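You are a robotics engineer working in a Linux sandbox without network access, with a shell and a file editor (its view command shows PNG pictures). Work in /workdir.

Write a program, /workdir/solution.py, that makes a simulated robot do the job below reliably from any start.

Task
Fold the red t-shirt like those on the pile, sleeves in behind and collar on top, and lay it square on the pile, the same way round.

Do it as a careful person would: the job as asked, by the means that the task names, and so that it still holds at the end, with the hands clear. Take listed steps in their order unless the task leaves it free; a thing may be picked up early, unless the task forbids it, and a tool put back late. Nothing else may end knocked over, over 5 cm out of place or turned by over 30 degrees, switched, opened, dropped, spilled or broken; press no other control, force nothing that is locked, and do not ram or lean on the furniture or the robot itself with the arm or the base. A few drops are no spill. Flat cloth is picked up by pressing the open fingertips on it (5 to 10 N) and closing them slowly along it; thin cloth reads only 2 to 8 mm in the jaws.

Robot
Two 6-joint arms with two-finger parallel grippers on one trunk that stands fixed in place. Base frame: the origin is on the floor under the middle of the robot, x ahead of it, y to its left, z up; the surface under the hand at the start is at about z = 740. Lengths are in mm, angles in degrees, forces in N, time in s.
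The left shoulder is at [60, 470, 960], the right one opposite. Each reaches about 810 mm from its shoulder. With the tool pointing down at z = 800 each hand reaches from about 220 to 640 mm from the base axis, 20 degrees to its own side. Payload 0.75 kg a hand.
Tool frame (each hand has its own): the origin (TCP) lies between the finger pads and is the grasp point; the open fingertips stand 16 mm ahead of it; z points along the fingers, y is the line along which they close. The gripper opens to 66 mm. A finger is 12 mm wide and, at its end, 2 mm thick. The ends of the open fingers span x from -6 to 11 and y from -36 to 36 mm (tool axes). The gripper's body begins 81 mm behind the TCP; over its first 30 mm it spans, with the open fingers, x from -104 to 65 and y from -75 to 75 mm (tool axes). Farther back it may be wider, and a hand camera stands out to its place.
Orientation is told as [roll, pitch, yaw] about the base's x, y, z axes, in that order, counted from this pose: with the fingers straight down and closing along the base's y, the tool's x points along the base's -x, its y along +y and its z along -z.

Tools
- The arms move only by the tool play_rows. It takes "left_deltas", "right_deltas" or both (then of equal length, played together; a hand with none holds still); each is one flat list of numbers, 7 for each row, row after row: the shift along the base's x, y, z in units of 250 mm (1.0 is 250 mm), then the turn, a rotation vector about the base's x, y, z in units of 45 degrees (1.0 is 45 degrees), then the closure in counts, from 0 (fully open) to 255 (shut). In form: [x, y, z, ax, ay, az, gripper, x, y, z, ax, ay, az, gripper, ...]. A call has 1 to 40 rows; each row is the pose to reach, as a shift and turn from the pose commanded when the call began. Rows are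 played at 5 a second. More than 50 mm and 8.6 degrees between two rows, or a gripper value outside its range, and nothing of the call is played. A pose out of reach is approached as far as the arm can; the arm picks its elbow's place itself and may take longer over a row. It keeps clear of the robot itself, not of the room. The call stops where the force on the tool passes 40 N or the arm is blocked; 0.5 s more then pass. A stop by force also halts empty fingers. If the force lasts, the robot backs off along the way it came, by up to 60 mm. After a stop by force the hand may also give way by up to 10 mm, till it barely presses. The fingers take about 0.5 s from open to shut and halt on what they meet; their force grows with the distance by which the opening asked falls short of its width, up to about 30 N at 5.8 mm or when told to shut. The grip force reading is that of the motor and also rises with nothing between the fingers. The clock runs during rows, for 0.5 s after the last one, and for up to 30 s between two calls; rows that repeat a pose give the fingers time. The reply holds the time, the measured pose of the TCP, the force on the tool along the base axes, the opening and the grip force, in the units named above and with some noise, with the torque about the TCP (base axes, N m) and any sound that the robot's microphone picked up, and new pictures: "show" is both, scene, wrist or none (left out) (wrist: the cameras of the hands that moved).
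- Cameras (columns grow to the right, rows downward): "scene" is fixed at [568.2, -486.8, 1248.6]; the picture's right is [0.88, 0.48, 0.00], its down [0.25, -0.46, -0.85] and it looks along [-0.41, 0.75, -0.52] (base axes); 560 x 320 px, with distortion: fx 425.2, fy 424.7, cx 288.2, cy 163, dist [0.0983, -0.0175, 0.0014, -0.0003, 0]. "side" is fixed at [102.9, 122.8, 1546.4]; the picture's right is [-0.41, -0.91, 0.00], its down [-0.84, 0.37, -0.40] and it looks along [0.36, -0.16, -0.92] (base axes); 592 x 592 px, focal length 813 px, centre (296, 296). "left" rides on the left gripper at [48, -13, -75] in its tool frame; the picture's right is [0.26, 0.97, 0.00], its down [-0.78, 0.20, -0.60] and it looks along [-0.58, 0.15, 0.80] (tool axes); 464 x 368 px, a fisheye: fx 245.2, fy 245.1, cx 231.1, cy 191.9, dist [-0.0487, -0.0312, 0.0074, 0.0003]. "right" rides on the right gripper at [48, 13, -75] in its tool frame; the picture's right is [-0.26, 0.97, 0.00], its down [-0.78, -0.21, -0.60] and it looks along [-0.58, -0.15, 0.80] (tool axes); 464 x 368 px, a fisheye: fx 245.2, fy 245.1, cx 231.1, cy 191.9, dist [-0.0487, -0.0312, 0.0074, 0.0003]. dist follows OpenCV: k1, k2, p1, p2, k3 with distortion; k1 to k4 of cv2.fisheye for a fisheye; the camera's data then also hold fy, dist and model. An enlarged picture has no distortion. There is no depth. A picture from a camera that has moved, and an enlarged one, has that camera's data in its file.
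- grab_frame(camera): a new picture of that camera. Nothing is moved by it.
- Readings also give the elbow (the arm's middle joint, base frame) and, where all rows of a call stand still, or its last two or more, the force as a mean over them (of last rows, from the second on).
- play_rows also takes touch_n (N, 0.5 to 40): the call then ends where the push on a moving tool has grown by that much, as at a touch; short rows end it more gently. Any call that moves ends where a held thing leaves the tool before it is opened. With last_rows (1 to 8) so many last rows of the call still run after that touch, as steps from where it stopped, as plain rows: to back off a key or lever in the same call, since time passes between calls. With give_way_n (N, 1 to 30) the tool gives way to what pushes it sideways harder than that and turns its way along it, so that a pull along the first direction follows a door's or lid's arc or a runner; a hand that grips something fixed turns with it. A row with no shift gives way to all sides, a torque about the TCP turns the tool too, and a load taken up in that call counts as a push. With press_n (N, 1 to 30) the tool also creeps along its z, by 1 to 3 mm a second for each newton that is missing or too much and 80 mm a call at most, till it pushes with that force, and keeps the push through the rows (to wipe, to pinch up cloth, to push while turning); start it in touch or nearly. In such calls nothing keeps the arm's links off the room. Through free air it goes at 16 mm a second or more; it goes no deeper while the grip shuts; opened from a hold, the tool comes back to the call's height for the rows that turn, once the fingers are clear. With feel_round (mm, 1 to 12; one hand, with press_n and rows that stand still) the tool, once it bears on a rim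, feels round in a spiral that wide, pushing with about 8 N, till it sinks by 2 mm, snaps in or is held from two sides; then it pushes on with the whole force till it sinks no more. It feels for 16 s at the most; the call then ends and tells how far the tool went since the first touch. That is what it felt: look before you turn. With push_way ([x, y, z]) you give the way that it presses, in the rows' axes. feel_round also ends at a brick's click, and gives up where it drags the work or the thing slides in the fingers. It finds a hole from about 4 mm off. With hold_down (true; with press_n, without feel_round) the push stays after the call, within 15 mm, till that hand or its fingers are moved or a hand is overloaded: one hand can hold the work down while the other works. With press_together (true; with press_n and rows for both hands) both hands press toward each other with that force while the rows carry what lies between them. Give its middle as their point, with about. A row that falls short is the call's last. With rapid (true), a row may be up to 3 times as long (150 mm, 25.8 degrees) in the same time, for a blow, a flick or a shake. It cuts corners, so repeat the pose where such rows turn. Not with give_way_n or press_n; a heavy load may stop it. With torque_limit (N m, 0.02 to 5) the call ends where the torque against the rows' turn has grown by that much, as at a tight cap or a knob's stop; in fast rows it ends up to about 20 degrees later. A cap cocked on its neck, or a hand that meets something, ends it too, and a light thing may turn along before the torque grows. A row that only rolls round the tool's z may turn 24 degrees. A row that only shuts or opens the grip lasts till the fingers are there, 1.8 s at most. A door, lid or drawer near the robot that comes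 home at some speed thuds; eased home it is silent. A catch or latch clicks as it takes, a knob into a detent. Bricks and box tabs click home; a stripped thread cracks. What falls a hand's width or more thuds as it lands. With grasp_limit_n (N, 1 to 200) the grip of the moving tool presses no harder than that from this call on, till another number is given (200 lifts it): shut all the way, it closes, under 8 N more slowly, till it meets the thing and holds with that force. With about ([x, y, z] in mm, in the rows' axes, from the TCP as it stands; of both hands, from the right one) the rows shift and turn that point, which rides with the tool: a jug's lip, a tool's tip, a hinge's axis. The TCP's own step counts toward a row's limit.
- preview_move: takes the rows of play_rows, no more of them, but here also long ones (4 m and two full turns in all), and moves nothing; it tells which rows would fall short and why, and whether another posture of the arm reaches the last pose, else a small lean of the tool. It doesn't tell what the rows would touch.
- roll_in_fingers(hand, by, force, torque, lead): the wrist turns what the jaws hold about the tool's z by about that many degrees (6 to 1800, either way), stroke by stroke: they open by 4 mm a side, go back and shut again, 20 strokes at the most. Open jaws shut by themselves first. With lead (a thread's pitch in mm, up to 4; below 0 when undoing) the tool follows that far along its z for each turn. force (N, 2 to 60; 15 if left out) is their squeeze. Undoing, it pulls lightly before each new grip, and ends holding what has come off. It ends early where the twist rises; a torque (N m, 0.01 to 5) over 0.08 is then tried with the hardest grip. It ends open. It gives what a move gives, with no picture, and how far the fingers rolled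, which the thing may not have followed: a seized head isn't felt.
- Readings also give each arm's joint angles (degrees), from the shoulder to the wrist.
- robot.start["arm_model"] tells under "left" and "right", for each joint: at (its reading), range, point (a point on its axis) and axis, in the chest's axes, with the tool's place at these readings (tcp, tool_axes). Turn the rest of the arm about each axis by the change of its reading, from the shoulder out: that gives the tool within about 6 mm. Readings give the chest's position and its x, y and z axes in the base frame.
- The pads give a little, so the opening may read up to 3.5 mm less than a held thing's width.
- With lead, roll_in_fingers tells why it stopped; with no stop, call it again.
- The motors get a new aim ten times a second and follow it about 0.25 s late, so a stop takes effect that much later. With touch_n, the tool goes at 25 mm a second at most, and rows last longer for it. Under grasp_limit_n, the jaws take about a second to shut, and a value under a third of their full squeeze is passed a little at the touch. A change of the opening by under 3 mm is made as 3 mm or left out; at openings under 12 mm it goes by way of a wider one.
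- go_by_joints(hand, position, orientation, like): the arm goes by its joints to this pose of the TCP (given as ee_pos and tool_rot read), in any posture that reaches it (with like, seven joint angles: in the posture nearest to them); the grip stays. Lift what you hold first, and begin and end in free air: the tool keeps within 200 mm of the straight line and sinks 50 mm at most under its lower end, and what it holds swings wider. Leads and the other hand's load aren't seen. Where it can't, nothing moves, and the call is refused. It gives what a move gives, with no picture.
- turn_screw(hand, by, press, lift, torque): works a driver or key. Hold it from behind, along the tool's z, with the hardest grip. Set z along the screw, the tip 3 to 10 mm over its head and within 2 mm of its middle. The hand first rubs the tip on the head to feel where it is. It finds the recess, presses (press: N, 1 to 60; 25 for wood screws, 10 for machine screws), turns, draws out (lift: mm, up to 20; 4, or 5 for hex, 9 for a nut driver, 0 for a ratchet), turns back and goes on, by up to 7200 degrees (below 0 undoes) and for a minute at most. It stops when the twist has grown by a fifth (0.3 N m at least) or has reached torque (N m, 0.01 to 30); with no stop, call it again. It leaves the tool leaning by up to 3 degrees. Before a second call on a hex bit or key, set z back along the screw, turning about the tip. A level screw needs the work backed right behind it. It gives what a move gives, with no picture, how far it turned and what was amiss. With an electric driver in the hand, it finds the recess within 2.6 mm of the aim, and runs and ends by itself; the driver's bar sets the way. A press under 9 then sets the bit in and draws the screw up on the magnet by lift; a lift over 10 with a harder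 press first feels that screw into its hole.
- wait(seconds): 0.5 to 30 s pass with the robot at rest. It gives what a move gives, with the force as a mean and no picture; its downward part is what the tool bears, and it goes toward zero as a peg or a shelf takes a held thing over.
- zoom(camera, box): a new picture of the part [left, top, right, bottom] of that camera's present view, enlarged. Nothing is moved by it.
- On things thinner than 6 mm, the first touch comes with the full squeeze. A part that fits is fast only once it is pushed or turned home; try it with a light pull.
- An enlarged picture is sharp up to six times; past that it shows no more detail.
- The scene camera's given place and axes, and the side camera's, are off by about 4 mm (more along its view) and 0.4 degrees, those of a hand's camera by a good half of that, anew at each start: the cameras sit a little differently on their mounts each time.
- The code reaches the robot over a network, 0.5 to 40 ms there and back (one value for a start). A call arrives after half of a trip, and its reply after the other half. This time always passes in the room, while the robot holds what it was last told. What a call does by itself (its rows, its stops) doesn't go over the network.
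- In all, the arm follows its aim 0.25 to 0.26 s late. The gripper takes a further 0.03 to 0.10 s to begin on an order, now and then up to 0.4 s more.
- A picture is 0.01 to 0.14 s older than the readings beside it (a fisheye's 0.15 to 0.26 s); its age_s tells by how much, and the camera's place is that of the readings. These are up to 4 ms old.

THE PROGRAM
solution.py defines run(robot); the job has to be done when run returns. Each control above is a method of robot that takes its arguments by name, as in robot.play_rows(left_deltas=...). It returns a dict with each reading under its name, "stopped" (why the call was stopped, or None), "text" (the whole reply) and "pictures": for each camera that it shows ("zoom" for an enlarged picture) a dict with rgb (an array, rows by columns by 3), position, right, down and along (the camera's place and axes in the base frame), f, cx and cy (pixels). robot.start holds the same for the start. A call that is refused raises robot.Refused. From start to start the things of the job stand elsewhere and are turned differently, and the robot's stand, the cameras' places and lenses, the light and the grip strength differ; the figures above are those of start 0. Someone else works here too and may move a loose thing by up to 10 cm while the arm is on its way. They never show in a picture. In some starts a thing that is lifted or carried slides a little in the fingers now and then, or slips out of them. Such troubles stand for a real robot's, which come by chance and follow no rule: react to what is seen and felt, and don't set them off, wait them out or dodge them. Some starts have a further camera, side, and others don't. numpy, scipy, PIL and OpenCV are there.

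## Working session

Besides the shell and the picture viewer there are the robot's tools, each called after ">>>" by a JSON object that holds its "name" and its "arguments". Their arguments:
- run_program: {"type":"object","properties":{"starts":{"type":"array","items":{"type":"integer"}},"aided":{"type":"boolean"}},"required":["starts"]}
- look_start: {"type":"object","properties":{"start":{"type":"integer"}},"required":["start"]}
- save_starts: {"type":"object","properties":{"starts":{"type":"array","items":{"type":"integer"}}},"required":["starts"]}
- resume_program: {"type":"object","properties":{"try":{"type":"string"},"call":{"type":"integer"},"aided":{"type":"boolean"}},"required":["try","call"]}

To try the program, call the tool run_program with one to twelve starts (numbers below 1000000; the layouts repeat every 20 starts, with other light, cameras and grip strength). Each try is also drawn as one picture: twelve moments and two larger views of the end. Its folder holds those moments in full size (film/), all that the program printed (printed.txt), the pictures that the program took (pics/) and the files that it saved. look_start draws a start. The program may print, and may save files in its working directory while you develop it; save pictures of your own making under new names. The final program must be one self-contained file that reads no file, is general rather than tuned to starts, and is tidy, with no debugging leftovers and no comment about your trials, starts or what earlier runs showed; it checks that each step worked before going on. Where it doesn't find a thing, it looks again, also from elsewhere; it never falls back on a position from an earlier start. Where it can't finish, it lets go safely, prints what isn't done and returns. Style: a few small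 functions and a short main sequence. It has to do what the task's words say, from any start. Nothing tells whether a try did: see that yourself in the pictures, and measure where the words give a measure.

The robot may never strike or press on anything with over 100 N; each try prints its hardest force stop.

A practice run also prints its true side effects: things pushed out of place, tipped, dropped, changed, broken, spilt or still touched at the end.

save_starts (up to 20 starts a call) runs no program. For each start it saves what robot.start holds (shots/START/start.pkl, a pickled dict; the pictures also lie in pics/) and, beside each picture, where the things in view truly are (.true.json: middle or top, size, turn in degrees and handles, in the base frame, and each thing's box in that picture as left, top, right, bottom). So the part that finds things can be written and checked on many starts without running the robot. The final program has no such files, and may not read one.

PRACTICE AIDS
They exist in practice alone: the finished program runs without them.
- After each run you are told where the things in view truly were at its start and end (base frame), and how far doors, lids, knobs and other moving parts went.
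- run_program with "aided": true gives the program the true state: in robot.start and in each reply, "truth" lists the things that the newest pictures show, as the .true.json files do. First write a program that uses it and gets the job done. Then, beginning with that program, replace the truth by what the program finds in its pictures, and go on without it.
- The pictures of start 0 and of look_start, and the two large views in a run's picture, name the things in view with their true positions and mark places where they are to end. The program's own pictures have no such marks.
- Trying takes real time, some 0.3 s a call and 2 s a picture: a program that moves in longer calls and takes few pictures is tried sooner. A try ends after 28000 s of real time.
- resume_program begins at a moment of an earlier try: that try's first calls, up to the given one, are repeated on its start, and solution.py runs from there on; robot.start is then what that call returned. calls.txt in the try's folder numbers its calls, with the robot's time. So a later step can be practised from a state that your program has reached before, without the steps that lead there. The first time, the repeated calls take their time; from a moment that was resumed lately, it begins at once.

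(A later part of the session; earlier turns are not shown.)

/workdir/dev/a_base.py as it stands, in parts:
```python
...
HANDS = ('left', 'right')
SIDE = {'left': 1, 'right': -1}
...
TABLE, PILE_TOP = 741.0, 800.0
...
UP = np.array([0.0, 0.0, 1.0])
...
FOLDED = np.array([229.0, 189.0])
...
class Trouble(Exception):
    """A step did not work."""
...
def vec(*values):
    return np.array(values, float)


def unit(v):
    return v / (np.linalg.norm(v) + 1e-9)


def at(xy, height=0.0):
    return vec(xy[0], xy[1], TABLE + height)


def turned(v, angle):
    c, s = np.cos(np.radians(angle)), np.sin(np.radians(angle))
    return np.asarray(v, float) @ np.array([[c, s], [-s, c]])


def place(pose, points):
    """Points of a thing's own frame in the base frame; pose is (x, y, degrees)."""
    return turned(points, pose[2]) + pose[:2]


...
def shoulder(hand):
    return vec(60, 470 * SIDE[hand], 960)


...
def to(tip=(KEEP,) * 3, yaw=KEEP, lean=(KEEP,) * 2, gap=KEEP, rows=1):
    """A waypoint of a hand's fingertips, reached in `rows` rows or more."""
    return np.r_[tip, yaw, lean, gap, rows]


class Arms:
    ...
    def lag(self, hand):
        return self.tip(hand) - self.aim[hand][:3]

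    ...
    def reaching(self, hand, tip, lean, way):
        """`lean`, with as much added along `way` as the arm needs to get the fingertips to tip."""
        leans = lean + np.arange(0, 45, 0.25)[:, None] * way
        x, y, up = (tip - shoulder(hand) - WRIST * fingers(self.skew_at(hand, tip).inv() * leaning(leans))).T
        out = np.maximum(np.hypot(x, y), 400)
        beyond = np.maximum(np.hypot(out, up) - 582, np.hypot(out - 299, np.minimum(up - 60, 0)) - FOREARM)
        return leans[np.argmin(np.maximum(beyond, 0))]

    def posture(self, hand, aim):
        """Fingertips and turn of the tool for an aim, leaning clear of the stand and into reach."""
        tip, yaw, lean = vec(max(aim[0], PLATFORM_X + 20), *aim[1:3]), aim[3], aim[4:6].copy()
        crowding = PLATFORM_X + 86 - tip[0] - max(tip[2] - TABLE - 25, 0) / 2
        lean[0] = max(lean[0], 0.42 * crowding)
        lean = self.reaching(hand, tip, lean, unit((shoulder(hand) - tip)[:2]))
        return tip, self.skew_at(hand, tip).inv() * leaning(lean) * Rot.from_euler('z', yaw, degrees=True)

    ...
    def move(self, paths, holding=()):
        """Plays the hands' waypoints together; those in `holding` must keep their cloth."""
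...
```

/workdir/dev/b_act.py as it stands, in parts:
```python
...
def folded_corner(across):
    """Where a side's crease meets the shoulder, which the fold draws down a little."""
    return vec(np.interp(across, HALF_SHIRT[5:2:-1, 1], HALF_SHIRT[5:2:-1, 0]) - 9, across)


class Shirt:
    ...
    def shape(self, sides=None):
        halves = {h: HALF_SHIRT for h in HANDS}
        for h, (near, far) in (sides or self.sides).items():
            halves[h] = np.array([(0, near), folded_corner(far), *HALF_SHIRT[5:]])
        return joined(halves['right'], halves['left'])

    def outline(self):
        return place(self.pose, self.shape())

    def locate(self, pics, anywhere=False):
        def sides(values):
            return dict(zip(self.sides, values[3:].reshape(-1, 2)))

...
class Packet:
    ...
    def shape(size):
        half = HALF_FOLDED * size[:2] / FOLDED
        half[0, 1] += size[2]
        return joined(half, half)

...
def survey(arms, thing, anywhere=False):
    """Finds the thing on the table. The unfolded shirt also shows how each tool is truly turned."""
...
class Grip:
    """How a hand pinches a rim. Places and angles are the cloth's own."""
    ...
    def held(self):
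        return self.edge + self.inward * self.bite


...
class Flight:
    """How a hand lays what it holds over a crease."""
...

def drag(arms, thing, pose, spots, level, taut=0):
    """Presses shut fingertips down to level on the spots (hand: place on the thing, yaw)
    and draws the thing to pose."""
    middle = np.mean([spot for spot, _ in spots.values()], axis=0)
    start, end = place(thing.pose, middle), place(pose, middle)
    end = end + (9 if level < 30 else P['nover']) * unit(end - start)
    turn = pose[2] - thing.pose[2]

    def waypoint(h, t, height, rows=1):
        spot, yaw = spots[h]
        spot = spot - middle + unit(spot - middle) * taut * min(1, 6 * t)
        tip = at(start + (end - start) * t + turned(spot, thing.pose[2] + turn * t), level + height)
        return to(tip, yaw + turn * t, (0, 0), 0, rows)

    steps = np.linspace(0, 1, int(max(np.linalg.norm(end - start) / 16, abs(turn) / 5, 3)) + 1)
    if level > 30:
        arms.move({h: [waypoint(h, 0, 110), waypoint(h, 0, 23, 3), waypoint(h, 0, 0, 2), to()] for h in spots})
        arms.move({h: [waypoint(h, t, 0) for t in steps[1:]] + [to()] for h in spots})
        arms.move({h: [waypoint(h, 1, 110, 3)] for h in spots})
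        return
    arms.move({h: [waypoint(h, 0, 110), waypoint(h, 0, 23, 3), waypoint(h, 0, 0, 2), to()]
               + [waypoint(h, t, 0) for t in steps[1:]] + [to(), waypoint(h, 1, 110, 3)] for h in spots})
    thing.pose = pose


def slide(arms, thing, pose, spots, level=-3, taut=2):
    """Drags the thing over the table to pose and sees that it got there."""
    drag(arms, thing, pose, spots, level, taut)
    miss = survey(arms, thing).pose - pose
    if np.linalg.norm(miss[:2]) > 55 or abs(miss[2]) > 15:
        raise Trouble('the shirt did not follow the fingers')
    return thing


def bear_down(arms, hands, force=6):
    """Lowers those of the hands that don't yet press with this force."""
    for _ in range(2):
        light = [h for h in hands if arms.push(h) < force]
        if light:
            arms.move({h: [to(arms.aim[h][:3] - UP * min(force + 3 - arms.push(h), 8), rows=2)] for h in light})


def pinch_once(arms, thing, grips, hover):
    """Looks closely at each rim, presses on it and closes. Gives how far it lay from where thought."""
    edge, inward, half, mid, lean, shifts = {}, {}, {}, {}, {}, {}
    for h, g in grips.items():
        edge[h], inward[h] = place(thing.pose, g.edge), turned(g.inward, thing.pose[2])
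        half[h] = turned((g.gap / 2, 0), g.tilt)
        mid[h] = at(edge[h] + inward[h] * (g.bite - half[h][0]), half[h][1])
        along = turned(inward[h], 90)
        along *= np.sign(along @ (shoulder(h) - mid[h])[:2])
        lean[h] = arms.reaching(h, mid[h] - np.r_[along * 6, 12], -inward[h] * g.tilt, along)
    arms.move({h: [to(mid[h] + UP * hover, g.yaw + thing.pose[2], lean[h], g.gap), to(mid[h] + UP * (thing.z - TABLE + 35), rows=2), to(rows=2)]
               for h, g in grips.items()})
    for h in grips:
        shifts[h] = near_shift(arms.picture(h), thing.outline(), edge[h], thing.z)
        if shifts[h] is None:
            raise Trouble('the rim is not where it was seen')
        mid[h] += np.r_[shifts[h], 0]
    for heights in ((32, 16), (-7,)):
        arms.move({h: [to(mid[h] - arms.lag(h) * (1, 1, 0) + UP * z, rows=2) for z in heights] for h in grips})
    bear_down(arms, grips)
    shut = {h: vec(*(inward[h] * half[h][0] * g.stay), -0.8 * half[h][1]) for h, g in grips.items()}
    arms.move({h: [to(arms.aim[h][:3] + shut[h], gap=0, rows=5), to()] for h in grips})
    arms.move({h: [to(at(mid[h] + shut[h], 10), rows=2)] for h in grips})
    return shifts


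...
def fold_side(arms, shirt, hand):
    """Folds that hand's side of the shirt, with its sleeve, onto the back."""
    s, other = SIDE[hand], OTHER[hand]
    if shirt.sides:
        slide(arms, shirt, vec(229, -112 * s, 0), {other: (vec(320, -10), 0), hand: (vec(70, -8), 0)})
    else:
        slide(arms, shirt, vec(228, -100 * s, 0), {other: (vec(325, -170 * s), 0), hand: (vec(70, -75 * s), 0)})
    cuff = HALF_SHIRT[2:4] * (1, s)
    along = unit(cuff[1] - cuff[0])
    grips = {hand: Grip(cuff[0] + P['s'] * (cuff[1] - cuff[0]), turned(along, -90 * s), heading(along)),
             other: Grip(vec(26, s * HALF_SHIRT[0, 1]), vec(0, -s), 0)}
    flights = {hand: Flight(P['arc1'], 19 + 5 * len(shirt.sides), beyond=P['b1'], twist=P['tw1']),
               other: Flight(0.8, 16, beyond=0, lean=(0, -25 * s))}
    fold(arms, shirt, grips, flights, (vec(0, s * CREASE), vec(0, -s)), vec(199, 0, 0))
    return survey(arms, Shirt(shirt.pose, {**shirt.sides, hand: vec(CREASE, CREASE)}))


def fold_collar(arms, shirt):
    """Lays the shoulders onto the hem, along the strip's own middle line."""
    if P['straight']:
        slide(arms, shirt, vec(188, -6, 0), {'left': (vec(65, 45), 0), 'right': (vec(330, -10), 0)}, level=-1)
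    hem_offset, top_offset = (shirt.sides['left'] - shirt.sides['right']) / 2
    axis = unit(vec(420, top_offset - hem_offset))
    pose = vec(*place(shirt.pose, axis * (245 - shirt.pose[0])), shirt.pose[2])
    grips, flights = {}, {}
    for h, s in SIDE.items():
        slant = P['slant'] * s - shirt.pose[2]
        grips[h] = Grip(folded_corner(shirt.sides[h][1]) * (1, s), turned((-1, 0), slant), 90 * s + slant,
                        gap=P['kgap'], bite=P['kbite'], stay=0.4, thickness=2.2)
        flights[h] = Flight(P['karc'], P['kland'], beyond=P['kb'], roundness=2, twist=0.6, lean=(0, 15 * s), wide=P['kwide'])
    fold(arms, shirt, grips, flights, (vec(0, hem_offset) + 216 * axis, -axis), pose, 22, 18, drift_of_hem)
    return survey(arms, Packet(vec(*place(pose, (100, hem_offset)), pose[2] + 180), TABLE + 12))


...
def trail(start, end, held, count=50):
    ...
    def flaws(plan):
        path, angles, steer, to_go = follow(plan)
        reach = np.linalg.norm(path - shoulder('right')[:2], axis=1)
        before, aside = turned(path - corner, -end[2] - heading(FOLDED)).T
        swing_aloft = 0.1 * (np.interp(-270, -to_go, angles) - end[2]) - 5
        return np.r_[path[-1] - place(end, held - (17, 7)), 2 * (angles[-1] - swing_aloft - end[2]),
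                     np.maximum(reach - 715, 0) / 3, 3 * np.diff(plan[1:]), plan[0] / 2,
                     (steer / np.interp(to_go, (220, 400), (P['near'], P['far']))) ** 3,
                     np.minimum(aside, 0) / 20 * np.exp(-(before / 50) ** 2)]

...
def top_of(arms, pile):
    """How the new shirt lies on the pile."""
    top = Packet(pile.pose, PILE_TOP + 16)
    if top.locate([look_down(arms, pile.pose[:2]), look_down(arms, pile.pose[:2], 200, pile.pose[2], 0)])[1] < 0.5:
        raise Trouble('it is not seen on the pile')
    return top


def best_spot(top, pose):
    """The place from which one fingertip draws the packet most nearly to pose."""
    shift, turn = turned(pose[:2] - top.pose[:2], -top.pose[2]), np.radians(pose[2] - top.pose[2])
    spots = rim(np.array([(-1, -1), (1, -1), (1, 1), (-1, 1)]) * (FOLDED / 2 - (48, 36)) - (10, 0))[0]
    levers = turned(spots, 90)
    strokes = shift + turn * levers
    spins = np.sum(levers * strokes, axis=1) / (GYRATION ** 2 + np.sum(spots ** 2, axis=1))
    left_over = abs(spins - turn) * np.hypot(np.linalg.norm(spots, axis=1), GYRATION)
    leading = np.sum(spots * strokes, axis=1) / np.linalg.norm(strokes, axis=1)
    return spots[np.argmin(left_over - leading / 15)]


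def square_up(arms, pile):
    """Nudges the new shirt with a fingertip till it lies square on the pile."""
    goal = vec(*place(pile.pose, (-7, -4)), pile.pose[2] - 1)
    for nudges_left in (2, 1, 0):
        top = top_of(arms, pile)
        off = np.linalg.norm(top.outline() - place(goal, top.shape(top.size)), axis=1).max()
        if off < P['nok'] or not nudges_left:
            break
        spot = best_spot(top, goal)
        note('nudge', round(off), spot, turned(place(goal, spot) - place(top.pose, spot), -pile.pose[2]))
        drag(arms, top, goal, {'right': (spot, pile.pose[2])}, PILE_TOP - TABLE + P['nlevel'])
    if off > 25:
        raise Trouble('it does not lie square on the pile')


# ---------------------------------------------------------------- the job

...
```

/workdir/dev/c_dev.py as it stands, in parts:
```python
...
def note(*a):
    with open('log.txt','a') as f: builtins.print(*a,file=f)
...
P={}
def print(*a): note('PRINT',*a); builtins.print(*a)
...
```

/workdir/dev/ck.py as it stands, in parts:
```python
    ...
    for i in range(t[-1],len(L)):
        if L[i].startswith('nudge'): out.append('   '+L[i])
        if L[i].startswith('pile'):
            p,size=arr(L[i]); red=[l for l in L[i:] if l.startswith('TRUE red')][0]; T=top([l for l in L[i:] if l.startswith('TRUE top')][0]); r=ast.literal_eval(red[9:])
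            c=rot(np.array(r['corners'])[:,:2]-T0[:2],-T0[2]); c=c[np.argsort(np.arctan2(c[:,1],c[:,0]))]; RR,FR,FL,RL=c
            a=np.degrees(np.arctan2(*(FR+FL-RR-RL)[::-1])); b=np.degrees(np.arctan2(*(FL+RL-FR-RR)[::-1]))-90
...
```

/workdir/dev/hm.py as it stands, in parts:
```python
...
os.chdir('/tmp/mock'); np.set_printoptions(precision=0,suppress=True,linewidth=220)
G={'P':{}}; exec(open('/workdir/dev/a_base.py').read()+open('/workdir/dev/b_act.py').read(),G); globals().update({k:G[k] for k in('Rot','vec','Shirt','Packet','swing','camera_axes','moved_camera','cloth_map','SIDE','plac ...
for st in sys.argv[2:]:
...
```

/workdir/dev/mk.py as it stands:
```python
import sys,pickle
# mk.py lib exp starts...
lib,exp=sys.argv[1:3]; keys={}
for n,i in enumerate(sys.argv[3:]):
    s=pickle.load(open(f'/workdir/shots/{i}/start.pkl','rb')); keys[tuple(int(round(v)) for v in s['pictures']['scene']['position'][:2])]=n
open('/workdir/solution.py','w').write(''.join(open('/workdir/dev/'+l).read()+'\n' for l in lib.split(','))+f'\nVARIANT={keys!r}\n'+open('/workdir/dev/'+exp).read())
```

```bash
cd /workdir/dev; for i in 7 8 9 10 11 12 13 14; do echo "== e$i"; head -c 900 e$i.py; done
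```

```text
== e7
BASE=dict(sdepth=3,depth=6,n=14,gap=38,bite=24,tilt=4,stay=0,s=0.55,arc1=0.65,arc2=0.8,b1=-6,b2=-4,follow=15,bare=1,taut=2,spin=4,
  neck=(272,0),hemspot=110,ryaw=0,angle=0,apex=(262,0),
  kin=16,klean=10,kgap=40,kbite=26,ktilt=3,kside=0,kyaw=0,high=205,ktaut=2,kb=0,kland=20,kpow=1.3,kfollow=0,kout=0.3,ksweep=25,
  gu='far',cgap=56,cbite=42,ctilt=12,cstay=0.3,ch=80,cland=14,clean=0)
CW=dict(angle=-32,neck=(315,110),apex=(265,70),ryaw=30,hemspot=175); CCW=dict(angle=32,neck=(315,-90),apex=(350,-70))
VAR=[dict(CW),
 dict(CW,ch=115,kside=1,bare=0,clean=30),
 dict(gu=0,cgap=46,cbite=34,kfollow=25,taut=5),
 dict(gu=0,cgap=46,cbite=34,ch=140,kpow=1.8,spin=6,clean=30),
 dict(CW,gu=50,cgap=46,cbite=34,ch=100,kgap=34,kbite=20),
 dict(CCW,gu=-55,cgap=46,cbite=34,ch=100,kside=1,kfollow=25),
 dict(CCW,gu='near',high=190,sdepth=1),
 dict(CCW,gu=-92,cgap=46,cbite=34,ch=110,kland=30,clean=30),
 dict(CW== e8
BASE=dict(sdepth=3,depth=7,n=14,gap=38,bite=24,tilt=4,stay=0,s=0.55,arc1=0.65,arc2=0.8,b1=-6,b2=-4,follow=15,bare=1,taut=2,spin=4,
  apex=(272,-30),x2=215,ku=22,
  klean=10,kgap=40,kbite=26,ktilt=6,kside=1,high=205,ktaut=3,kb=7,kland=22,kpow=1.3,kfollow=0,ksweep=(10,14),
  corner=(0,'right'),how='diag',cin=22,cgap=58,cbite=44,ctilt=12,cstay=0.3,cpeel=40,cback=0,cover=15,cpow=1.0,cland=16,clean=40)
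BOW=dict(cback=50,cover=45,cpow=1.6); EDGE=dict(cgap=48,cbite=36)
VAR=[dict(),
 dict(corner=(0,'left'),ktaut=7,clean=20),
 dict(corner=(1,'right'),kfollow=20),
 dict(BOW,cstay=0.8,ksweep=(20,0)),
 dict(BOW,corner=(1,'right'),cstay=0.8,kpow=1.8),
 dict(EDGE,how='side',kside=0,x2=250,ksweep=(25,5),ktilt=2,klean=14),
 dict(EDGE,corner=(0,'left'),how='end',clean=20,apex=(290,-50),ku=32),
 dict(EDGE,corner=(1,'right'),how='side',cin=30,kgap=34,kbite=20),
 dict(BOW,**EDGE,corner=(0,'left'),how='side'== e9
BASE=dict(depth=7,gap=38,bite=24,tilt=4,stay=0,s=0.55,arc1=0.65,arc2=0.8,b1=-6,b2=-4,follow=15,spin=4,
  kin=16,ka=22,klean=10,kgap=42,kbite=28,ktilt=4,karc=0.85,kpow=1.3,kland=20,kb=0,ksweep=22,kwide=2,ktwist=1,kx=235,
  inset=(25,22),extra=3,ttaut=3,tdepth=0,wheel=15,least=52,
  gu=-60,cgap=48,cbite=35,ctilt=12,cstay=0.3,ch0=90,ch=115,cpeak=0.5,cland=14,clean=0,crows=1)
BASE['from']=(430,-20)
CORNER=dict(gu='corner',cgap=58,cbite=44)
VAR=[dict(),
 dict(CORNER,ka=40,kin=4,kgap=48,kbite=34,ktwist=0.8),
 dict(gu=-35,least=0,ka=0,clean=25),
 dict(gu=-80,ch=140,kgap=50,kbite=36,ttaut=6),
 dict(ch=140,clean=25,karc=0.7,kpow=1.5,inset=(40,35)),
 dict(CORNER,ch=140,clean=25,karc=0.95,kpow=1.15,spin=6),
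 dict(ch=85,ch0=82,kgap=36,kbite=22,inset=(15,15)),
 dict(gu=-35,least=0,ch=130,kland=30,ksweep=30),
 dict(CORNER,ka=10,kin=24,ttaut=0),
 dict(gu=-80,clean=25,ka=35,kin=8,kwide=6),
 dict(ch=160,== e10
BASE=dict(depth=7,gap=38,bite=24,gap2=38,bite2=24,tilt=4,stay=0,s=0.55,arc1=0.65,arc2=0.8,b1=-4,b2=-2,follow=15,spin=5,land1=19,land2=16,sweep2=20,keep=1,w=85,
  spot1=((325,170),(70,20)),spot2=(300,-62),
  ka=45,klean=0,kgap=50,kbite=36,ktilt=8,kstay=0.7,karc=0.85,kpow=1.3,kland=24,kb=24,ksweep=24,kwide=2,ktwist=1,kx=245,kkeep=0.5,kout=15,
  inset=(38,34),extra=3,ttaut=3,tdepth=0,wheel=15,least=52,cb=4,
  cgap=58,cbite=44,ctilt=12,cstay=0.3,ch0=90,ch=125,cpeak=0.5,cland=14,clean=15,crows=1)
BASE['from']=(430,-20)
S1=dict(follow=40,sweep2=30,land2=14); S2=dict(s=0.7,follow=30,spot2=(228,-5)); S3=dict(gap2=32,bite2=18,s=0.4,spot2=(320,-10),spot1=((325,170),(70,75)))
LOW=dict(karc=0.35,kpow=2); MID=dict(karc=0.58,kpow=1.7); BIG=dict(kgap=60,kbite=46); SMALL=dict(kgap=42,kbite=28)
VAR=[dict(),
 dict(S1,**LOW,ch=100,clean=0),
 dict(S2,**MID,ch=150,clean=30),
 dict(S3,**BIG,cgap=66,cbite=54),== e11
BASE=dict(s=0.4,gy=112,arc1=0.65,arc2=0.8,b1=-4,b2=-2,follow=25,land1=19,land2=16,sweep2=24,w=85,
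  ka=33,kgap=50,kbite=36,ktilt=8,kstay=0.7,karc=0.95,kpow=1.5,kland=32,kb=14,ksweep=24,kwide=4,ktwist=0.6,kx=245,kkeep=0.5,kout=15,kfollow=0,
  cgap=58,cbite=44,ctilt=12,cstay=0.3,cland=14,cb=15,H=180,fall=70,bend=1,rise=0.4,count=36,psi=85)
VAR=[dict(H=150),
 dict(H=180,karc=0.85,kpow=1.3),
 dict(H=210,karc=1.05),
 dict(H=240,kpow=2),
 dict(H=270,ktwist=1),
 dict(H=150,kland=44,psi=95,follow=40),
 dict(H=180,kfollow=20,s=0.3),
 dict(H=210,kb=4,s=0.3,follow=10),
 dict(H=240,karc=0.85,kpow=2,ktwist=0.4),
 dict(H=180,karc=1.05,kpow=2,kb=24,psi=70),
 dict(H=210,kland=24,psi=70,follow=40),
 dict(H=270,kstay=0.3,kwide=8,psi=70)]
def run(robot):
    P.update(BASE); P.update(VAR[variant(robot)]); note(VAR[variant(robot)])
    arms,shirt=Arms(robot),Shirt()
    try:
        survey(arms,shirt)
      == e12
BASE=dict(s=0.4,gy=112,arc1=0.65,arc2=0.8,b1=-4,b2=-2,follow=25,land1=19,land2=16,sweep2=24,w=85,
  ka=33,kgap=52,kbite=38,ktilt=5,kstay=0.7,karc=0.95,kpow=2,kland=32,kb=14,ksweep=24,kwide=4,ktwist=0.6,kx=245,kkeep=0.5,kout=15,kfollow=0,
  cgap=58,cbite=44,ctilt=12,cstay=0.3,cland=14,cb=14,ca=0,L=158,RE=690,smax=55,wn=2,wc=2,h0=100,ch=120,cpeak=0.55,lead=20,ramp=120,psi=90,px=470)
A=dict(wn=0.6,smax=45,RE=660,h0=115,ch=130); B=dict(); C=dict(wn=5,smax=70,RE=715,h0=90,ch=110)
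K=[dict(ktilt=3),dict(kstay=0.4),dict(),dict(ktilt=7,kstay=1)]
VAR=[dict(t,**K[(i+j)%4]) for i in range(4) for j,t in enumerate((A,B,C))]
def run(robot):
    P.update(BASE); P.update(VAR[variant(robot)]); note(VAR[variant(robot)])
    arms,shirt=Arms(robot),Shirt()
    try:
        survey(arms,shirt)
        fold_side(arms,shirt,'right')
        fold_side(arms,shirt,'left')
        packet=fold_collar(arms,shirt)
    == e13
BASE=dict(s=0.7,arc1=0.65,b1=-4,tw1=1,dx1=0,kgap=52,kbite=38,karc=0.95,kland=32,kb=24,kwide=4,
  ctilt=10,cland=14,cb=15,ca=-3,near=19,far=62,h0=100,ch=120,cpeak=0.55)
S=[dict(s=0.6),dict(s=0.72),dict(s=0.84),dict(s=0.6,tw1=1.4),dict(s=0.72,dx1=10,b1=-8),dict(s=0.72,arc1=0.85)]
T=[dict(),dict(h0=112,ch=132),dict(h0=105,ch=110,kb=32),dict(h0=100,ch=135,cpeak=0.4,kwide=0)]
VAR=[dict(S[i%6],**T[i%4],**({'noside':1} if i%3==0 else {})) for i in range(12)]
== e14
BASE=dict(s=0.84,arc1=0.65,b1=-4,tw1=1,dx1=0,kgap=52,kbite=38,karc=0.95,kland=32,kb=24,kwide=4,pull=1,
  ctilt=10,cland=14,cb=14,near=17,far=62,h0=103,ch=127,cpeak=0.5)
S=[dict(),dict(s=0.78,tw1=1.3),dict(tw1=1.3)]
T=[dict(),dict(pull=0),dict(karc=0.85),dict(pull=0,karc=0.85)]
VAR=[dict(S[i%3],**T[i%4]) for i in range(12)]
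```

```bash
cd /workdir; grep -h -A3 "^nudge" runs/021_start37/log.txt runs/021_start24/log.txt runs/021_start31/log.txt runs/021_start14/log.txt runs/021_start32/log.txt| cut -c1-150 | grep -v "drag:533\|drag:534\|--"; for s in 22 32 14 23 28 29 37 31 18 27 24 30; do grep -h "^tow" runs/021_start$s/log.txt | cut -c1-190; done
```

```text
nudge 10 [-64.4 -58.5] [-5.3  2.3]
  drag:531 t=142.9/1291 r aim=[ 376.4 -507.9  790.   -16.8    0.     0. ] lag=[ 2.7 -5.7 16. ] F=[-6.5, -6.9, 20.2] gap=0.0
  drag:532 t=144.2/1352 r aim=[ 366.6 -499.6  790.   -20.1    0.     0. ] lag=[-0.4 -2.3  4.5] F=[3.5, -2.5, 0.2] gap=0.0
nudge 46 [-76.5  11.7] [-12.4 -28.8]
  drag:531 t=151.5/1408 r aim=[ 402.1 -409.6  790.   -16.8    0.     0. ] lag=[ 2.8  1.7 17.7] F=[-6.9, 0.1, 27.8] gap=0.0
  drag:532 t=152.8/1546 r aim=[ 377.3 -438.9  790.    -5.1    0.     0. ] lag=[10.8 13.9 15.7] F=[5.5, 5.9, 13.2] gap=0.0
nudge 9 [-76.5  11.7] [-7.   3.1]
  drag:531 t=143.8/1266 r aim=[ 323.1 -383.4  790.   -26.6    0.     0. ] lag=[-2.9  5.8 14.5] F=[-12.9, 3.5, 32.8] gap=0.0
  drag:532 t=145.1/1455 r aim=[ 313.7 -372.1  790.   -27.3    0.     0. ] lag=[-0.3  5.9 10.3] F=[-2.7, 3.5, 9.3] gap=0.0
nudge 25 [-76.5  35.1] [-17.7  -7.4]
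  drag:531 t=152.4/1549 r aim=[ 348.2 -358.1  790.   -26.6    0.     0. ] lag=[-0.4 11.  15.6] F=[-8.6, 6.3, 24.2] gap=0.0
  drag:532 t=153.8/1594 r aim=[ 322.1 -356.3  790.   -21.     0.     0. ] lag=[-1.7 -1.5  3.6] F=[2.5, 1.7, 0.5] gap=0.0
nudge 25 [ 56.5 -46.8] [  2.1 -16.7]
  drag:531 t=145.9/1206 r aim=[ 461.1 -454.8  790.    27.3    0.     0. ] lag=[ 3.   2.  18.8] F=[-7.6, -0.4, 24.7] gap=0.0
  drag:532 t=147.2/1252 r aim=[ 474.7 -474.4  790.    22.2    0.     0. ] lag=[-0.3 15.8 18.8] F=[-10.0, 3.8, 26.1] gap=0.0
nudge 23 [ 56.5 -46.8] [ -4.1 -15.4]
  drag:531 t=154.3/1329 r aim=[ 467.3 -453.1  790.    27.3    0.     0. ] lag=[ 1.6  2.5 18.7] F=[-7.1, 0.6, 25.0] gap=0.0
  drag:532 t=155.6/1367 r aim=[ 472.2 -475.5  790.    20.5    0.     0. ] lag=[-0.4 21.3 18.8] F=[-12.4, 5.9, 24.1] gap=0.0
nudge 11 [-52.3  58.5] [3.1 7.4]
  drag:531 t=149.5/1187 r aim=[ 403.3 -329.3  790.   -24.2    0.     0. ] lag=[ 3.7  4.2 19.3] F=[-4.6, -2.1, 23.0] gap=0.0
  drag:532 t=150.8/1277 r aim=[ 414.2 -319.   790.   -26.9    0.     0. ] lag=[-0.1 13.9 19.1] F=[-6.7, 0.8, 19.4] gap=0.0
nudge 12 [ 44.4 -58.5] [  3.7 -10. ]
  drag:531 t=157.9/1350 r aim=[ 447.5 -460.2  790.   -24.2    0.     0. ] lag=[ 2.6  7.8 18.7] F=[-4.9, -0.3, 23.0] gap=0.0
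  drag:532 t=159.3/1391 r aim=[ 446.4 -477.8  790.   -25.     0.     0. ] lag=[ 4.  23.8 18.6] F=[-3.2, 7.0, 19.9] gap=0.0
nudge 29 [56.5 46.8] [ 15.  -11.5]
  drag:531 t=146.8/1403 r aim=[ 507.4 -382.3  797.   -23.2    0.     0. ] lag=[ 0.9 -0.7 11.2] F=[-2.2, -0.3, 13.0] gap=0.0
  drag:532 t=148.1/1448 r aim=[ 520.  -405.   797.   -32.6    0.     0. ] lag=[-4.8 16.  10.7] F=[-7.6, 2.8, 12.8] gap=0.0
nudge 24 [56.5 46.8] [ 11.3 -10.5]
  drag:531 t=155.1/1505 r aim=[ 510.3 -384.8  797.   -23.2    0.     0. ] lag=[ 0.4  0.  11.3] F=[-3.5, -1.3, 13.0] gap=0.0
  drag:532 t=156.5/1531 r aim=[ 519.5 -405.2  797.   -31.1    0.     0. ] lag=[-5.2 16.8 10.8] F=[-8.2, 3.1, 13.8] gap=0.0
tow [458.8 -41.1  89. ] [ 306.  -356.4    2.9] [-77.1 -58. ] [ 74.4  41.1 -22.3 -63.4 -78.8 -77.3 -43.9 -14.2  -2.7  -4.2] turn at corner 5.10996186705477
tow [462.  -39.2  91. ] [ 453.9 -417.4  -23.2] [-79.7 -65.1] [ 69.2  22.  -21.6 -25.8 -29.9 -75.5 -62.2 -33.3 -23.3 -25.9] turn at corner 47.60317491016782
tow [481.1 -22.1  86.4] [ 439.6 -398.2  -24.2] [-82.2 -61.4] [ 66.1  21.3 -17.7 -22.  -31.  -82.1 -62.3 -32.5 -22.5 -25.1] turn at corner 45.655274620945754
tow [474.7 -30.7  85.4] [ 430.5 -404.5    3.2] [-77.7 -63.3] [ 71.7  40.4 -12.5 -53.  -70.5 -62.4 -31.  -19.5 -17.7 -19.1] turn at corner 31.034391925871216
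tow [467.6 -32.7  93.5] [ 351.8 -354.5   -8.4] [-80.8 -67.9] [ 68.4  24.4 -27.3 -63.4 -78.2 -71.3 -36.3 -18.4 -14.4 -16. ] turn at corner 25.36528145463196
tow [463.5 -27.   92.6] [ 341.5 -443.5   16.6] [-81.3 -62.6] [-27.  -34.4 -41.5 -40.5 -31.3 -17.8 -12.5 -13.5 -14.8 -15.4] turn at corner 23.37302593813473
tow [473.7 -30.2  92.5] [ 459.  -466.2  -16.8] [-77.3 -62.1] [ 53.5  15.  -19.4 -24.4 -30.8 -69.1 -53.4 -29.1 -21.1 -23.4] turn at corner 42.085222021600686
tow [469.2 -43.5  92.7] [ 403.7 -445.1   27.3] [-75.4 -58.8] [-30.2 -36.  -38.6 -34.4 -24.9 -14.2 -13.2 -14.2 -15.2 -15.8] turn at corner 23.29896700277101
tow [469.8 -30.1  87.7] [ 303.1 -379.7    2.1] [-77.2 -64.4] [-13.5 -39.4 -54.  -51.8 -37.8 -21.4 -16.6 -17.3 -18.1 -18.3] turn at corner 30.599183839589287
tow [474.8 -31.4  90.9] [ 404.  -437.9  -16.7] [-79.1 -67.3] [ 45.2  14.4 -13.9 -34.2 -53.1 -73.8 -45.3 -23.1 -16.6 -18.4] turn at corner 31.103221976392238
tow [470.8 -36.4  94. ] [ 388.6 -422.9  -26.6] [-80.7 -64.2] [ 43.   10.6 -17.1 -26.6 -40.9 -78.8 -58.4 -28.6 -17.  -18. ] turn at corner 28.545112306356657
tow [472.5 -38.9  93.5] [ 380.5 -411.9  -28.7] [-80.4 -62.4] [ 44.2  11.3 -17.1 -26.4 -40.5 -79.7 -60.8 -29.6 -17.  -17.7] turn at corner 28.76328320302072
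```

```bash
cd /workdir/dev; cat > rg.py <<'E'
import re,glob,ast,sys,numpy as np
np.set_printoptions(precision=2,suppress=True,linewidth=250)
def rot(v,a): c,s=np.cos(np.radians(a)),np.sin(np.radians(a)); return np.asarray(v,float)@np.array([[c,s],[-s,c]])
arr=lambda l: [np.array(x.replace(',',' ').split(),float) for x in re.findall(r'\[([^\]\[]*)\]',l)]
D=[]
for run in sys.argv[1:]:
  for d in sorted(glob.glob(f'/workdir/runs/{run}_start*')):
    L=open(d+'/log.txt').read().split('\n'); t=[i for i,l in enumerate(L) if l.startswith('tow')]
    if not t: continue
    t=t[-1]; pk,pile,held=arr(L[t])[:3]; turn=float(L[t].split()[-1])
    top=lambda l: np.array([*ast.literal_eval(re.search(r'\[.*\]',l)[0])[:2],float(l.split()[-2])])
    T0=top([l for l in L[:t] if l.startswith('TRUE top')][-1]); 
    ps=[i for i in range(t,len(L)) if L[i].startswith('pile')]
    if not ps: continue
    est,size=arr(L[ps[0]]); T=top([l for l in L[ps[0]:] if l.startswith('TRUE top')][0])
    r=ast.literal_eval([l for l in L[ps[0]:] if l.startswith('TRUE red')][0][9:])
    def geo(r,T0):
        c=rot(np.array(r['corners'])[:,:2]-T0[:2],-T0[2]); c=c[np.argsort(np.arctan2(c[:,1],c[:,0]))]; RR,FR,FL,RL=c
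        return c,np.degrees(np.arctan2(*(FR+FL-RR-RL)[::-1])),np.degrees(np.arctan2(*(FL+RL-FR-RR)[::-1]))-90,rot(np.array(r['neck'][:2])-T0[:2],-T0[2]),rot(np.array(r['centre'][:2])-T0[:2],-T0[2])
    c,a,b,neck,cen=geo(r,T0)
    si=[i for i in range(t) if L[i].startswith('survey')][-1]; s0=arr(L[si])[1]; r0=ast.literal_eval(L[si+1][9:]); c0,a0,b0,neck0,cen0=geo(r0,pk)
    pl=[l for l in L[:t] if l.startswith('pinch')][-1]; sh=rot(arr(pl)[0],-pk[2]); sk=arr(pl)[2]
    ang=est[2]-T0[2] if run=='020' else ((a+b)/2+est[2]-T0[2])/2
    D.append(dict(run=run,st=d.split('start')[-1],ang=ang,turn=turn,phi=T0[2],x=T0[0],y=T0[1],perr=pile[2]-T0[2],panti=rot(pile[:2]-T0[:2],-T0[2])@(-.63,.77),len=s0[0],wid=s0[1],s2=s0[2],pk=pk[2],a0=a0,b0=b0,neckx=neck0[0],necky=neck0[1],cenanti=cen0@(-.63,.77),
      shanti=sh@(-.63,.77),shdiag=sh@(.77,.63),gap=float(pl.split()[2]),hx=held[0],hy=held[1],skx=sk[0],sky=sk[1],skz=sk[2],h=r0['top_z'],drag=np.linalg.norm(T[:2]-T0[:2])))
runs=sorted({d['run'] for d in D}); R=np.array([d['run'] for d in D])
def col(k):
    v=np.array([d[k] for d in D],float)
    for r in runs: v[R==r]-=v[R==r].mean()
    return v
y=col('ang'); print(len(D),'sd',y.std(),{r:np.mean([d['ang'] for d in D if d['run']==r]).round(1) for r in runs})
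for k in list(D[0])[3:]:
    v=col(k); print(f'{k:8} sd {v.std():5.1f} r {np.corrcoef(v,y)[0,1]:5.2f} slope {v@y/(v@v):6.2f}')
E
python3 rg.py 017 019 020 021
```

```text
46 sd 3.474450191048998 {'017': np.float64(0.9), '019': np.float64(0.6), '020': np.float64(-1.7), '021': np.float64(2.3)}
turn     sd  13.0 r  0.13 slope   0.03
phi      sd  16.8 r  0.09 slope   0.02
x        sd  49.7 r  0.17 slope   0.01
y        sd  31.9 r -0.16 slope  -0.02
perr     sd   0.8 r -0.14 slope  -0.60
panti    sd   2.0 r  0.10 slope   0.17
len      sd   4.0 r -0.24 slope  -0.21
wid      sd   7.9 r -0.17 slope  -0.08
s2       sd   4.2 r  0.13 slope   0.10
pk       sd   2.4 r  0.03 slope   0.05
a0       sd   1.4 r -0.16 slope  -0.41
b0       sd   1.7 r -0.07 slope  -0.15
neckx    sd   6.2 r -0.43 slope  -0.24
necky    sd   7.0 r -0.04 slope  -0.02
cenanti  sd   3.3 r  0.05 slope   0.05
shanti   sd   6.1 r -0.03 slope  -0.02
shdiag   sd   4.5 r  0.02 slope   0.02
gap      sd   0.9 r -0.12 slope  -0.47
hx       sd   2.0 r  0.24 slope   0.42
hy       sd   3.0 r  0.02 slope   0.02
skx      sd   3.3 r -0.15 slope  -0.16
sky      sd   1.3 r  0.05 slope   0.13
skz      sd   3.4 r  0.14 slope   0.14
h        sd   2.9 r  0.15 slope   0.18
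drag     sd   5.1 r -0.52 slope  -0.36
```

```bash
cd /workdir/dev; cat > ex.py <<'E'
import re,glob,ast,sys,numpy as np
np.set_printoptions(precision=0,suppress=True,linewidth=250,sign=' ')
def rot(v,a): c,s=np.cos(np.radians(a)),np.sin(np.radians(a)); return np.asarray(v,float)@np.array([[c,s],[-s,c]])
top=lambda l: np.array([*ast.literal_eval(re.search(r'\[.*\]',l)[0])[:2],float(l.split()[-2])])
ALL=[]
for run in sys.argv[1:]:
  for d in sorted(glob.glob(f'/workdir/runs/{run}_start*')):
    L=open(d+'/log.txt').read().split('\n'); t=[i for i,l in enumerate(L) if l.startswith('tow')]
    if not t: continue
    t=t[-1]; T0=top([l for l in L[:t] if l.startswith('TRUE top')][-1]); ps=[i for i in range(t,len(L)) if L[i].startswith('pile')]
    if not ps: continue
    T=top([l for l in L[ps[0]:] if l.startswith('TRUE top')][0]); r=ast.literal_eval([l for l in L[ps[0]:] if l.startswith('TRUE red')][0][9:])
    out=[]
    for F in (T0,T):
        c=rot(np.array(r['corners']+[r['neck']])[:,:2]-F[:2],-F[2]); out.append([-114.5-c[:,0].min(),c[:,0].max()+8-114.5,-94.5-c[:,1].min(),c[:,1].max()-94.5])
    ALL.append(out); print(run,d.split('start')[-1].rjust(3),'over rear/front/right/left: first',np.array(out[0]),'last',np.array(out[1]),'BAD' if np.abs(out).max()>25 else '')
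A=np.array(ALL); print(A.mean(0),A.std(0),(abs(A).max(2)>25).mean(0)*100,(abs(A).max(2)>20).mean(0)*100)
E
python3 ex.py 017 019 021 | tail -40
```

```text
017   0 over rear/front/right/left: first [-8. -8. 14.  0.] last [-16.  -2.   8.   6.] 
017   1 over rear/front/right/left: first [ -5. -11.   7.  -1.] last [ -6. -10.   6.  -0.] 
017  11 over rear/front/right/left: first [ 6. -9. -3. 15.] last [ 3. -6. -6. 18.] 
017  13 over rear/front/right/left: first [  4. -12.  -4.   8.] last [ 0. -5. -7. 15.] 
017  14 over rear/front/right/left: first [-10.  -2.  37.  -7.] last [-22.   4.  22.   9.] BAD
017  16 over rear/front/right/left: first [-8. -6.  5.  1.] last [-28.  13.  -9.  26.] BAD
017   2 over rear/front/right/left: first [ 0. -8. -2. 19.] last [-17.   3. -19.  26.] BAD
017   5 over rear/front/right/left: first [ -1.   3.   3. -16.] last [-6. 10. -0. -6.] 
017   6 over rear/front/right/left: first [  7. -18.   8.   3.] last [  3. -12.   2.   9.] 
017   8 over rear/front/right/left: first [-11.  -2.  30.  -6.] last [-21.   5.  21.   3.] BAD
019  10 over rear/front/right/left: first [-15.  -1.  13.  -0.] last [-23.  12.  -1.  13.] 
019  11 over rear/front/right/left: first [-9.  3. 15.  2.] last [-26.  16.   1.   5.] BAD
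019  12 over rear/front/right/left: first [ 6. -7. -7.  5.] last [  3.  -1. -10.  12.] 
019  14 over rear/front/right/left: first [ 19. -15.  -2.  16.] last [ 19. -15.  -2.  16.] 
019  15 over rear/front/right/left: first [ 1. -6.  3. -0.] last [-11.   2.  -6.   2.] 
019  17 over rear/front/right/left: first [ 14. -13.  -5.  22.] last [ 13. -10.  -8.  25.] BAD
019  18 over rear/front/right/left: first [ 1. -1. 37. -6.] last [-15.  11.  24.  -5.] BAD
019   2 over rear/front/right/left: first [ -8.   1.  25. -11.] last [-17.   4.  19. -11.] BAD
019   3 over rear/front/right/left: first [  4. -10.   1.  19.] last [ 1. -7. -2. 22.] 
019   4 over rear/front/right/left: first [-7.  1. 20. -4.] last [-22.  10.   5.   4.] 
019   7 over rear/front/right/left: first [  6. -14.  -1.  15.] last [  3. -11.  -4.  18.] 
019   9 over rear/front/right/left: first [  7. -23. -11.  20.] last [  5. -21. -11.  21.] 
021  14 over rear/front/right/left: first [ 11. -13.  -4. -22.] last [  8.  -9.  -7. -16.] 
021  18 over rear/front/right/left: first [  4. -20.   7.  -1.] last [  2. -17.   5.   1.] 
021  22 over rear/front/right/left: first [  7. -17.  14.  -6.] last [-1. -9.  9. -1.] 
021  23 over rear/front/right/left: first [  7. -11. -14.  23.] last [  5.  -8. -16.  25.] BAD
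021  24 over rear/front/right/left: first [ -1.  -4.   9. -11.] last [-5.  3. -0. -4.] 
021  27 over rear/front/right/left: first [ 5. -9.  0. 12.] last [-2. -0. -9. 22.] 
021  28 over rear/front/right/left: first [ 22. -19.  -2.  15.] last [ 20. -15.  -3.  19.] 
021  29 over rear/front/right/left: first [-10.   1.   5.  18.] last [-18.  12.  -8.  31.] BAD
021  30 over rear/front/right/left: first [ -6.  -1.  25. -12.] last [-12.   4.  19.  -6.] 
021  31 over rear/front/right/left: first [ 20. -20. -14.  24.] last [ 18. -17. -17.  27.] BAD
021  32 over rear/front/right/left: first [ 21. -13.   2.  21.] last [19. -9.  0. 25.] BAD
021  37 over rear/front/right/left: first [ -0. -15.   5.   6.] last [ -2. -12.   0.  11.] 
[[ 2. -9.  6.  5.]
 [-4. -3. -0. 11.]] [[ 10.   7.  13.  12.]
 [ 14.  10.  11.  12.]] [ 12.  24.] [ 38.  50.]
```

```bash
cd /workdir/dev; cp b_act.py old_b21.py; python3 - <<'E'
s=open('b_act.py').read()
def rep(a,b):
    global s
    assert s.count(a)==1,(s.count(a),a); s=s.replace(a,b)
rep('''    if P['straight']:
        slide(arms, shirt, vec(188, -6, 0), {'left': (vec(65, 45), 0), 'right': (vec(330, -10), 0)}, level=-1)
''','''    if max(arms.stretch(h, place(shirt.pose, shirt.corner(h))) for h in HANDS) > P['most']:
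        slide(arms, shirt, vec(188, -12, 0), {'left': (vec(70, 0), 0), 'right': (vec(330, 0), 0)})
''')
rep("Grip(folded_corner(shirt.sides[h][1]) * (1, s),","Grip(shirt.corner(h),")
rep('''    def outline(self):
        return place(self.pose, self.shape())
''','''    def corner(self, hand):
        return folded_corner(self.sides[hand][1]) * (1, SIDE[hand])

    def outline(self):
        return place(self.pose, self.shape())
''')
rep("- end[2]) - 5\n","- end[2]) - 6.5\n")
rep("Flight(0.8, 16, beyond=0,","Flight(0.8, 16, beyond=P['b2'],")
a=s.index('def drag('); b=s.index('def bear_down')
s=s[:a]+'''def slide(arms, thing, pose, spots, level=-3, taut=2):
    """Presses shut fingertips down to level on the spots (hand: place on the thing, yaw),
    draws the thing over the table to pose and sees that it got there."""
    middle = np.mean([spot for spot, _ in spots.values()], axis=0)
    start, end = place(thing.pose, middle), place(pose, middle)
    end = end + 9 * unit(end - start)
    turn = pose[2] - thing.pose[2]

    def waypoint(h, t, height, rows=1):
        spot, yaw = spots[h]
        spot = spot - middle + unit(spot - middle) * taut * min(1, 6 * t)
        tip = at(start + (end - start) * t + turned(spot, thing.pose[2] + turn * t), level + height)
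        return to(tip, yaw + turn * t, (0, 0), 0, rows)

    steps = np.linspace(0, 1, int(max(np.linalg.norm(end - start) / 16, abs(turn) / 5, 3)) + 1)
    arms.move({h: [waypoint(h, 0, 110), waypoint(h, 0, 23, 3), waypoint(h, 0, 0, 3), to()]
               + [waypoint(h, t, 0) for t in steps[1:]] + [to(), waypoint(h, 1, 110, 3)] for h in spots})
    thing.pose = pose
    miss = survey(arms, thing).pose - pose
    if np.linalg.norm(miss[:2]) > 55 or abs(miss[2]) > 15:
        raise Trouble('the shirt did not follow the fingers')
    return thing


'''+s[b:]
rep("    for _ in range(2):\n        light =","    for _ in range(3):\n        light =")
rep('''    for heights in ((32, 16), (-7,)):
        arms.move({h: [to(mid[h] - arms.lag(h) * (1, 1, 0) + UP * z, rows=2) for z in heights] for h in grips})
''','''    for heights in ((32, 16), (5, -6)):
        lags = {h: np.minimum(arms.lag(h), (np.inf, np.inf, 0)) for h in grips}
        arms.move({h: [to(mid[h] - lags[h] + UP * z, rows=2) for z in heights] for h in grips})
''')
rep("* (FOLDED / 2 - (48, 36)) - (10, 0))[0]","* (45, 55) + (10, 0))[0]")
a=s.index('def square_up('); b=s.index('# ---------------------------------------------------------------- the job')
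s=s[:a]+'''def nudge(arms, top, pose):
    """Presses one fingertip on the packet and draws it, however much the arm gives, to pose."""
    spot = best_spot(top, pose)
    start = place(top.pose, spot)
    stroke = place(pose, spot) - start
    note('nudge', spot, turned(stroke, -pose[2]))
    above = PILE_TOP - TABLE
    arms.move({'right': [to(at(start, above + 110), pose[2], (0, 0), 0), to(at(start, above + 35), rows=3), to(at(start, above + 6), rows=3), to()]})
    bear_down(arms, ['right'], P['nforce'])
    end = arms.tip('right')[:2] + unit(stroke) * min(np.linalg.norm(stroke) + P['nover'], 25)
    for _ in range(3):
        to_go = end - arms.tip('right')[:2]
        if to_go @ unit(stroke) > 3:
            arms.move({'right': [to(arms.aim['right'][:3] + np.r_[to_go, 0], rows=3), to()]})
    here = arms.tip('right')
    arms.move({'right': [to(here, rows=2), to(here + UP * 100, rows=3)]})


def square_up(arms, pile):
    """Nudges the new shirt till it lies square on the pile."""
    goal = vec(*place(pile.pose, (-7, -4)), pile.pose[2] - 1)
    for nudges_left in (2, 1, 0):
        top = top_of(arms, pile)
        off = np.linalg.norm(top.outline() - place(goal, top.shape(top.size)), axis=1).max()
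        note('off', round(off))
        if off < P['nok'] or not nudges_left:
            break
        nudge(arms, top, goal)
    if off > 25:
        raise Trouble('it does not lie square on the pile')


'''+s[b:]
open('b_act.py','w').write(s)
s=open('a_base.py').read()
rep('''    def posture(self''','''    def stretch(self, hand, xy):
        """By how many degrees the tool has to lean to touch the table at xy."""
        return np.linalg.norm(self.reaching(hand, at(xy), np.zeros(2), unit(shoulder(hand)[:2] - xy)))

    def posture(self''')
open('a_base.py','w').write(s)
s=open('c_dev.py').read()
s+='''
_fc=fold_collar
def fold_collar(arms,shirt):
    note('stretch',[arms.stretch(h, place(shirt.pose, shirt.corner(h))) for h in HANDS]); return _fc(arms,shirt)
'''
open('c_dev.py','w').write(s)
s=open('ck.py').read()
s=s.replace("if L[i].startswith('nudge'): out.append('   '+L[i])","""if L[i].startswith('nudge'):
            M=[l for l in L[i+1:i+9] if l.startswith(('  nudge','  bear'))]; g=lambda l,k: np.array(re.search(k+r'=\\[([^\\]]*)\\]',l)[1].replace(',',' ').split(),float)
            M=M[:[j for j,l in enumerate(M) if g(l,'aim')[2]>860][0]]; j0=max([0]+[j for j,l in enumerate(M) if 'bear' in l]); tip=lambda l:g(l,'aim')[:3]+g(l,'lag')
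            out.append('   '+L[i]+f" z {tip(M[j0])[2]:.0f} F {g(M[j0],'F')[2]:.0f} "+' '.join(f"{rot((tip(l)-tip(M[j0]))[:2],-T0[2])}F{g(l,'F')[2]:.0f}" for l in M[j0+1:]))""")
open('ck.py','w').write(s)
E
cat > e17.py <<'E'
BASE=dict(s=0.84,arc1=0.65,b1=-4,b2=4,tw1=1.15,kgap=52,kbite=38,karc=0.9,kland=32,kb=31,kwide=4,slant=40,most=44,
  ctilt=10,cland=14,near=17,far=62,h0=103,ch=127,cpeak=0.5,nok=9,nforce=6,nover=3)
VAR=[dict(nforce=(4,7)[i%2],**({'noside':1} if i%3==0 else {})) for i in range(12)]
E
cd ..; python3 dev/mk.py a_base.py,b_act.py,c_dev.py e17.py 20 21 25 26 35 39 50 52 55 57 59 13; cd dev; python3 mock.py 52; grep "^stretch\|^pinch\|^nudge\|^off" /tmp/mock/log.txt;  python3 mock.py 20; grep "^stretch\|^pinch\|^nudge\|^off" /tmp/mock/log.txt
```

```text
The shirt is folded and lies on the pile.
52 time 140 calls 106 pile [ 456. -419.  -23.]
pinch right 5.5 shift [-0.6  3. ] lean [-2.  -3.5] skew [-0.   0.3 -0.2]
pinch left 5.5 shift [-1.2  2.6] lean [-2. -4.] skew [-0.   0.2 -0.1]
pinch left 5.5 shift [1.  0.1] lean [-5.7  1.4] skew [-0.4  0.3 -0.1]
pinch right 5.5 shift [0.2 0.1] lean [-0.  4.] skew [0.3 0.3 0.1]
stretch [np.float64(29.499999999956806), np.float64(28.499999999958124)]
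pinch left 5.5 shift [-2.4  1. ] lean [-20.2  30.3] skew [ 0.   0.1 -0. ]
pinch right 5.5 shift [-2.5  2.4] lean [-19.6 -29.6] skew [-0.1  0.2  0. ]
pinch right 5.5 shift [-2.7  2.1] lean [ 4.1 -9.8] skew [-0.1  0.2  0. ]
off 9
nudge [-23.8 -55. ] [-5.4 -5.4]
off 9
nudge [-23.8 -55. ] [-5.4 -5.4]
off 9
The shirt is folded and lies on the pile.
20 time 138 calls 106 pile [ 411. -410.    0.]
pinch right 5.5 shift [1.6 2.7] lean [-2.  -3.5] skew [ 0.   0.4 -0.3]
pinch left 5.5 shift [1.  1.8] lean [-0.8 -4. ] skew [-0.1  0.2 -0.3]
pinch left 5.5 shift [ 3.1 -0.7] lean [-4.2  2.2] skew [-0.4  0.5 -0.3]
pinch right 5.5 shift [ 2.9 -1. ] lean [0. 4.] skew [0.4 0.3 0.1]
stretch [np.float64(27.749999999959112), np.float64(27.24999999995977)]
pinch left 5.5 shift [ 1.6 -0.7] lean [-18.6  28.4] skew [-0.2  0.4 -0.2]
pinch right 5.5 shift [2.8 0.7] lean [-18.3 -28. ] skew [0.3 0.3 0.2]
pinch right 5.5 shift [0.9 0.4] lean [ 4.7 -9.3] skew [0.3 0.3 0.2]
off 9
nudge [-35.  -42.8] [-5.8 -5.2]
off 9
nudge [-35.  -42.8] [-5.8 -5.2]
off 9
```

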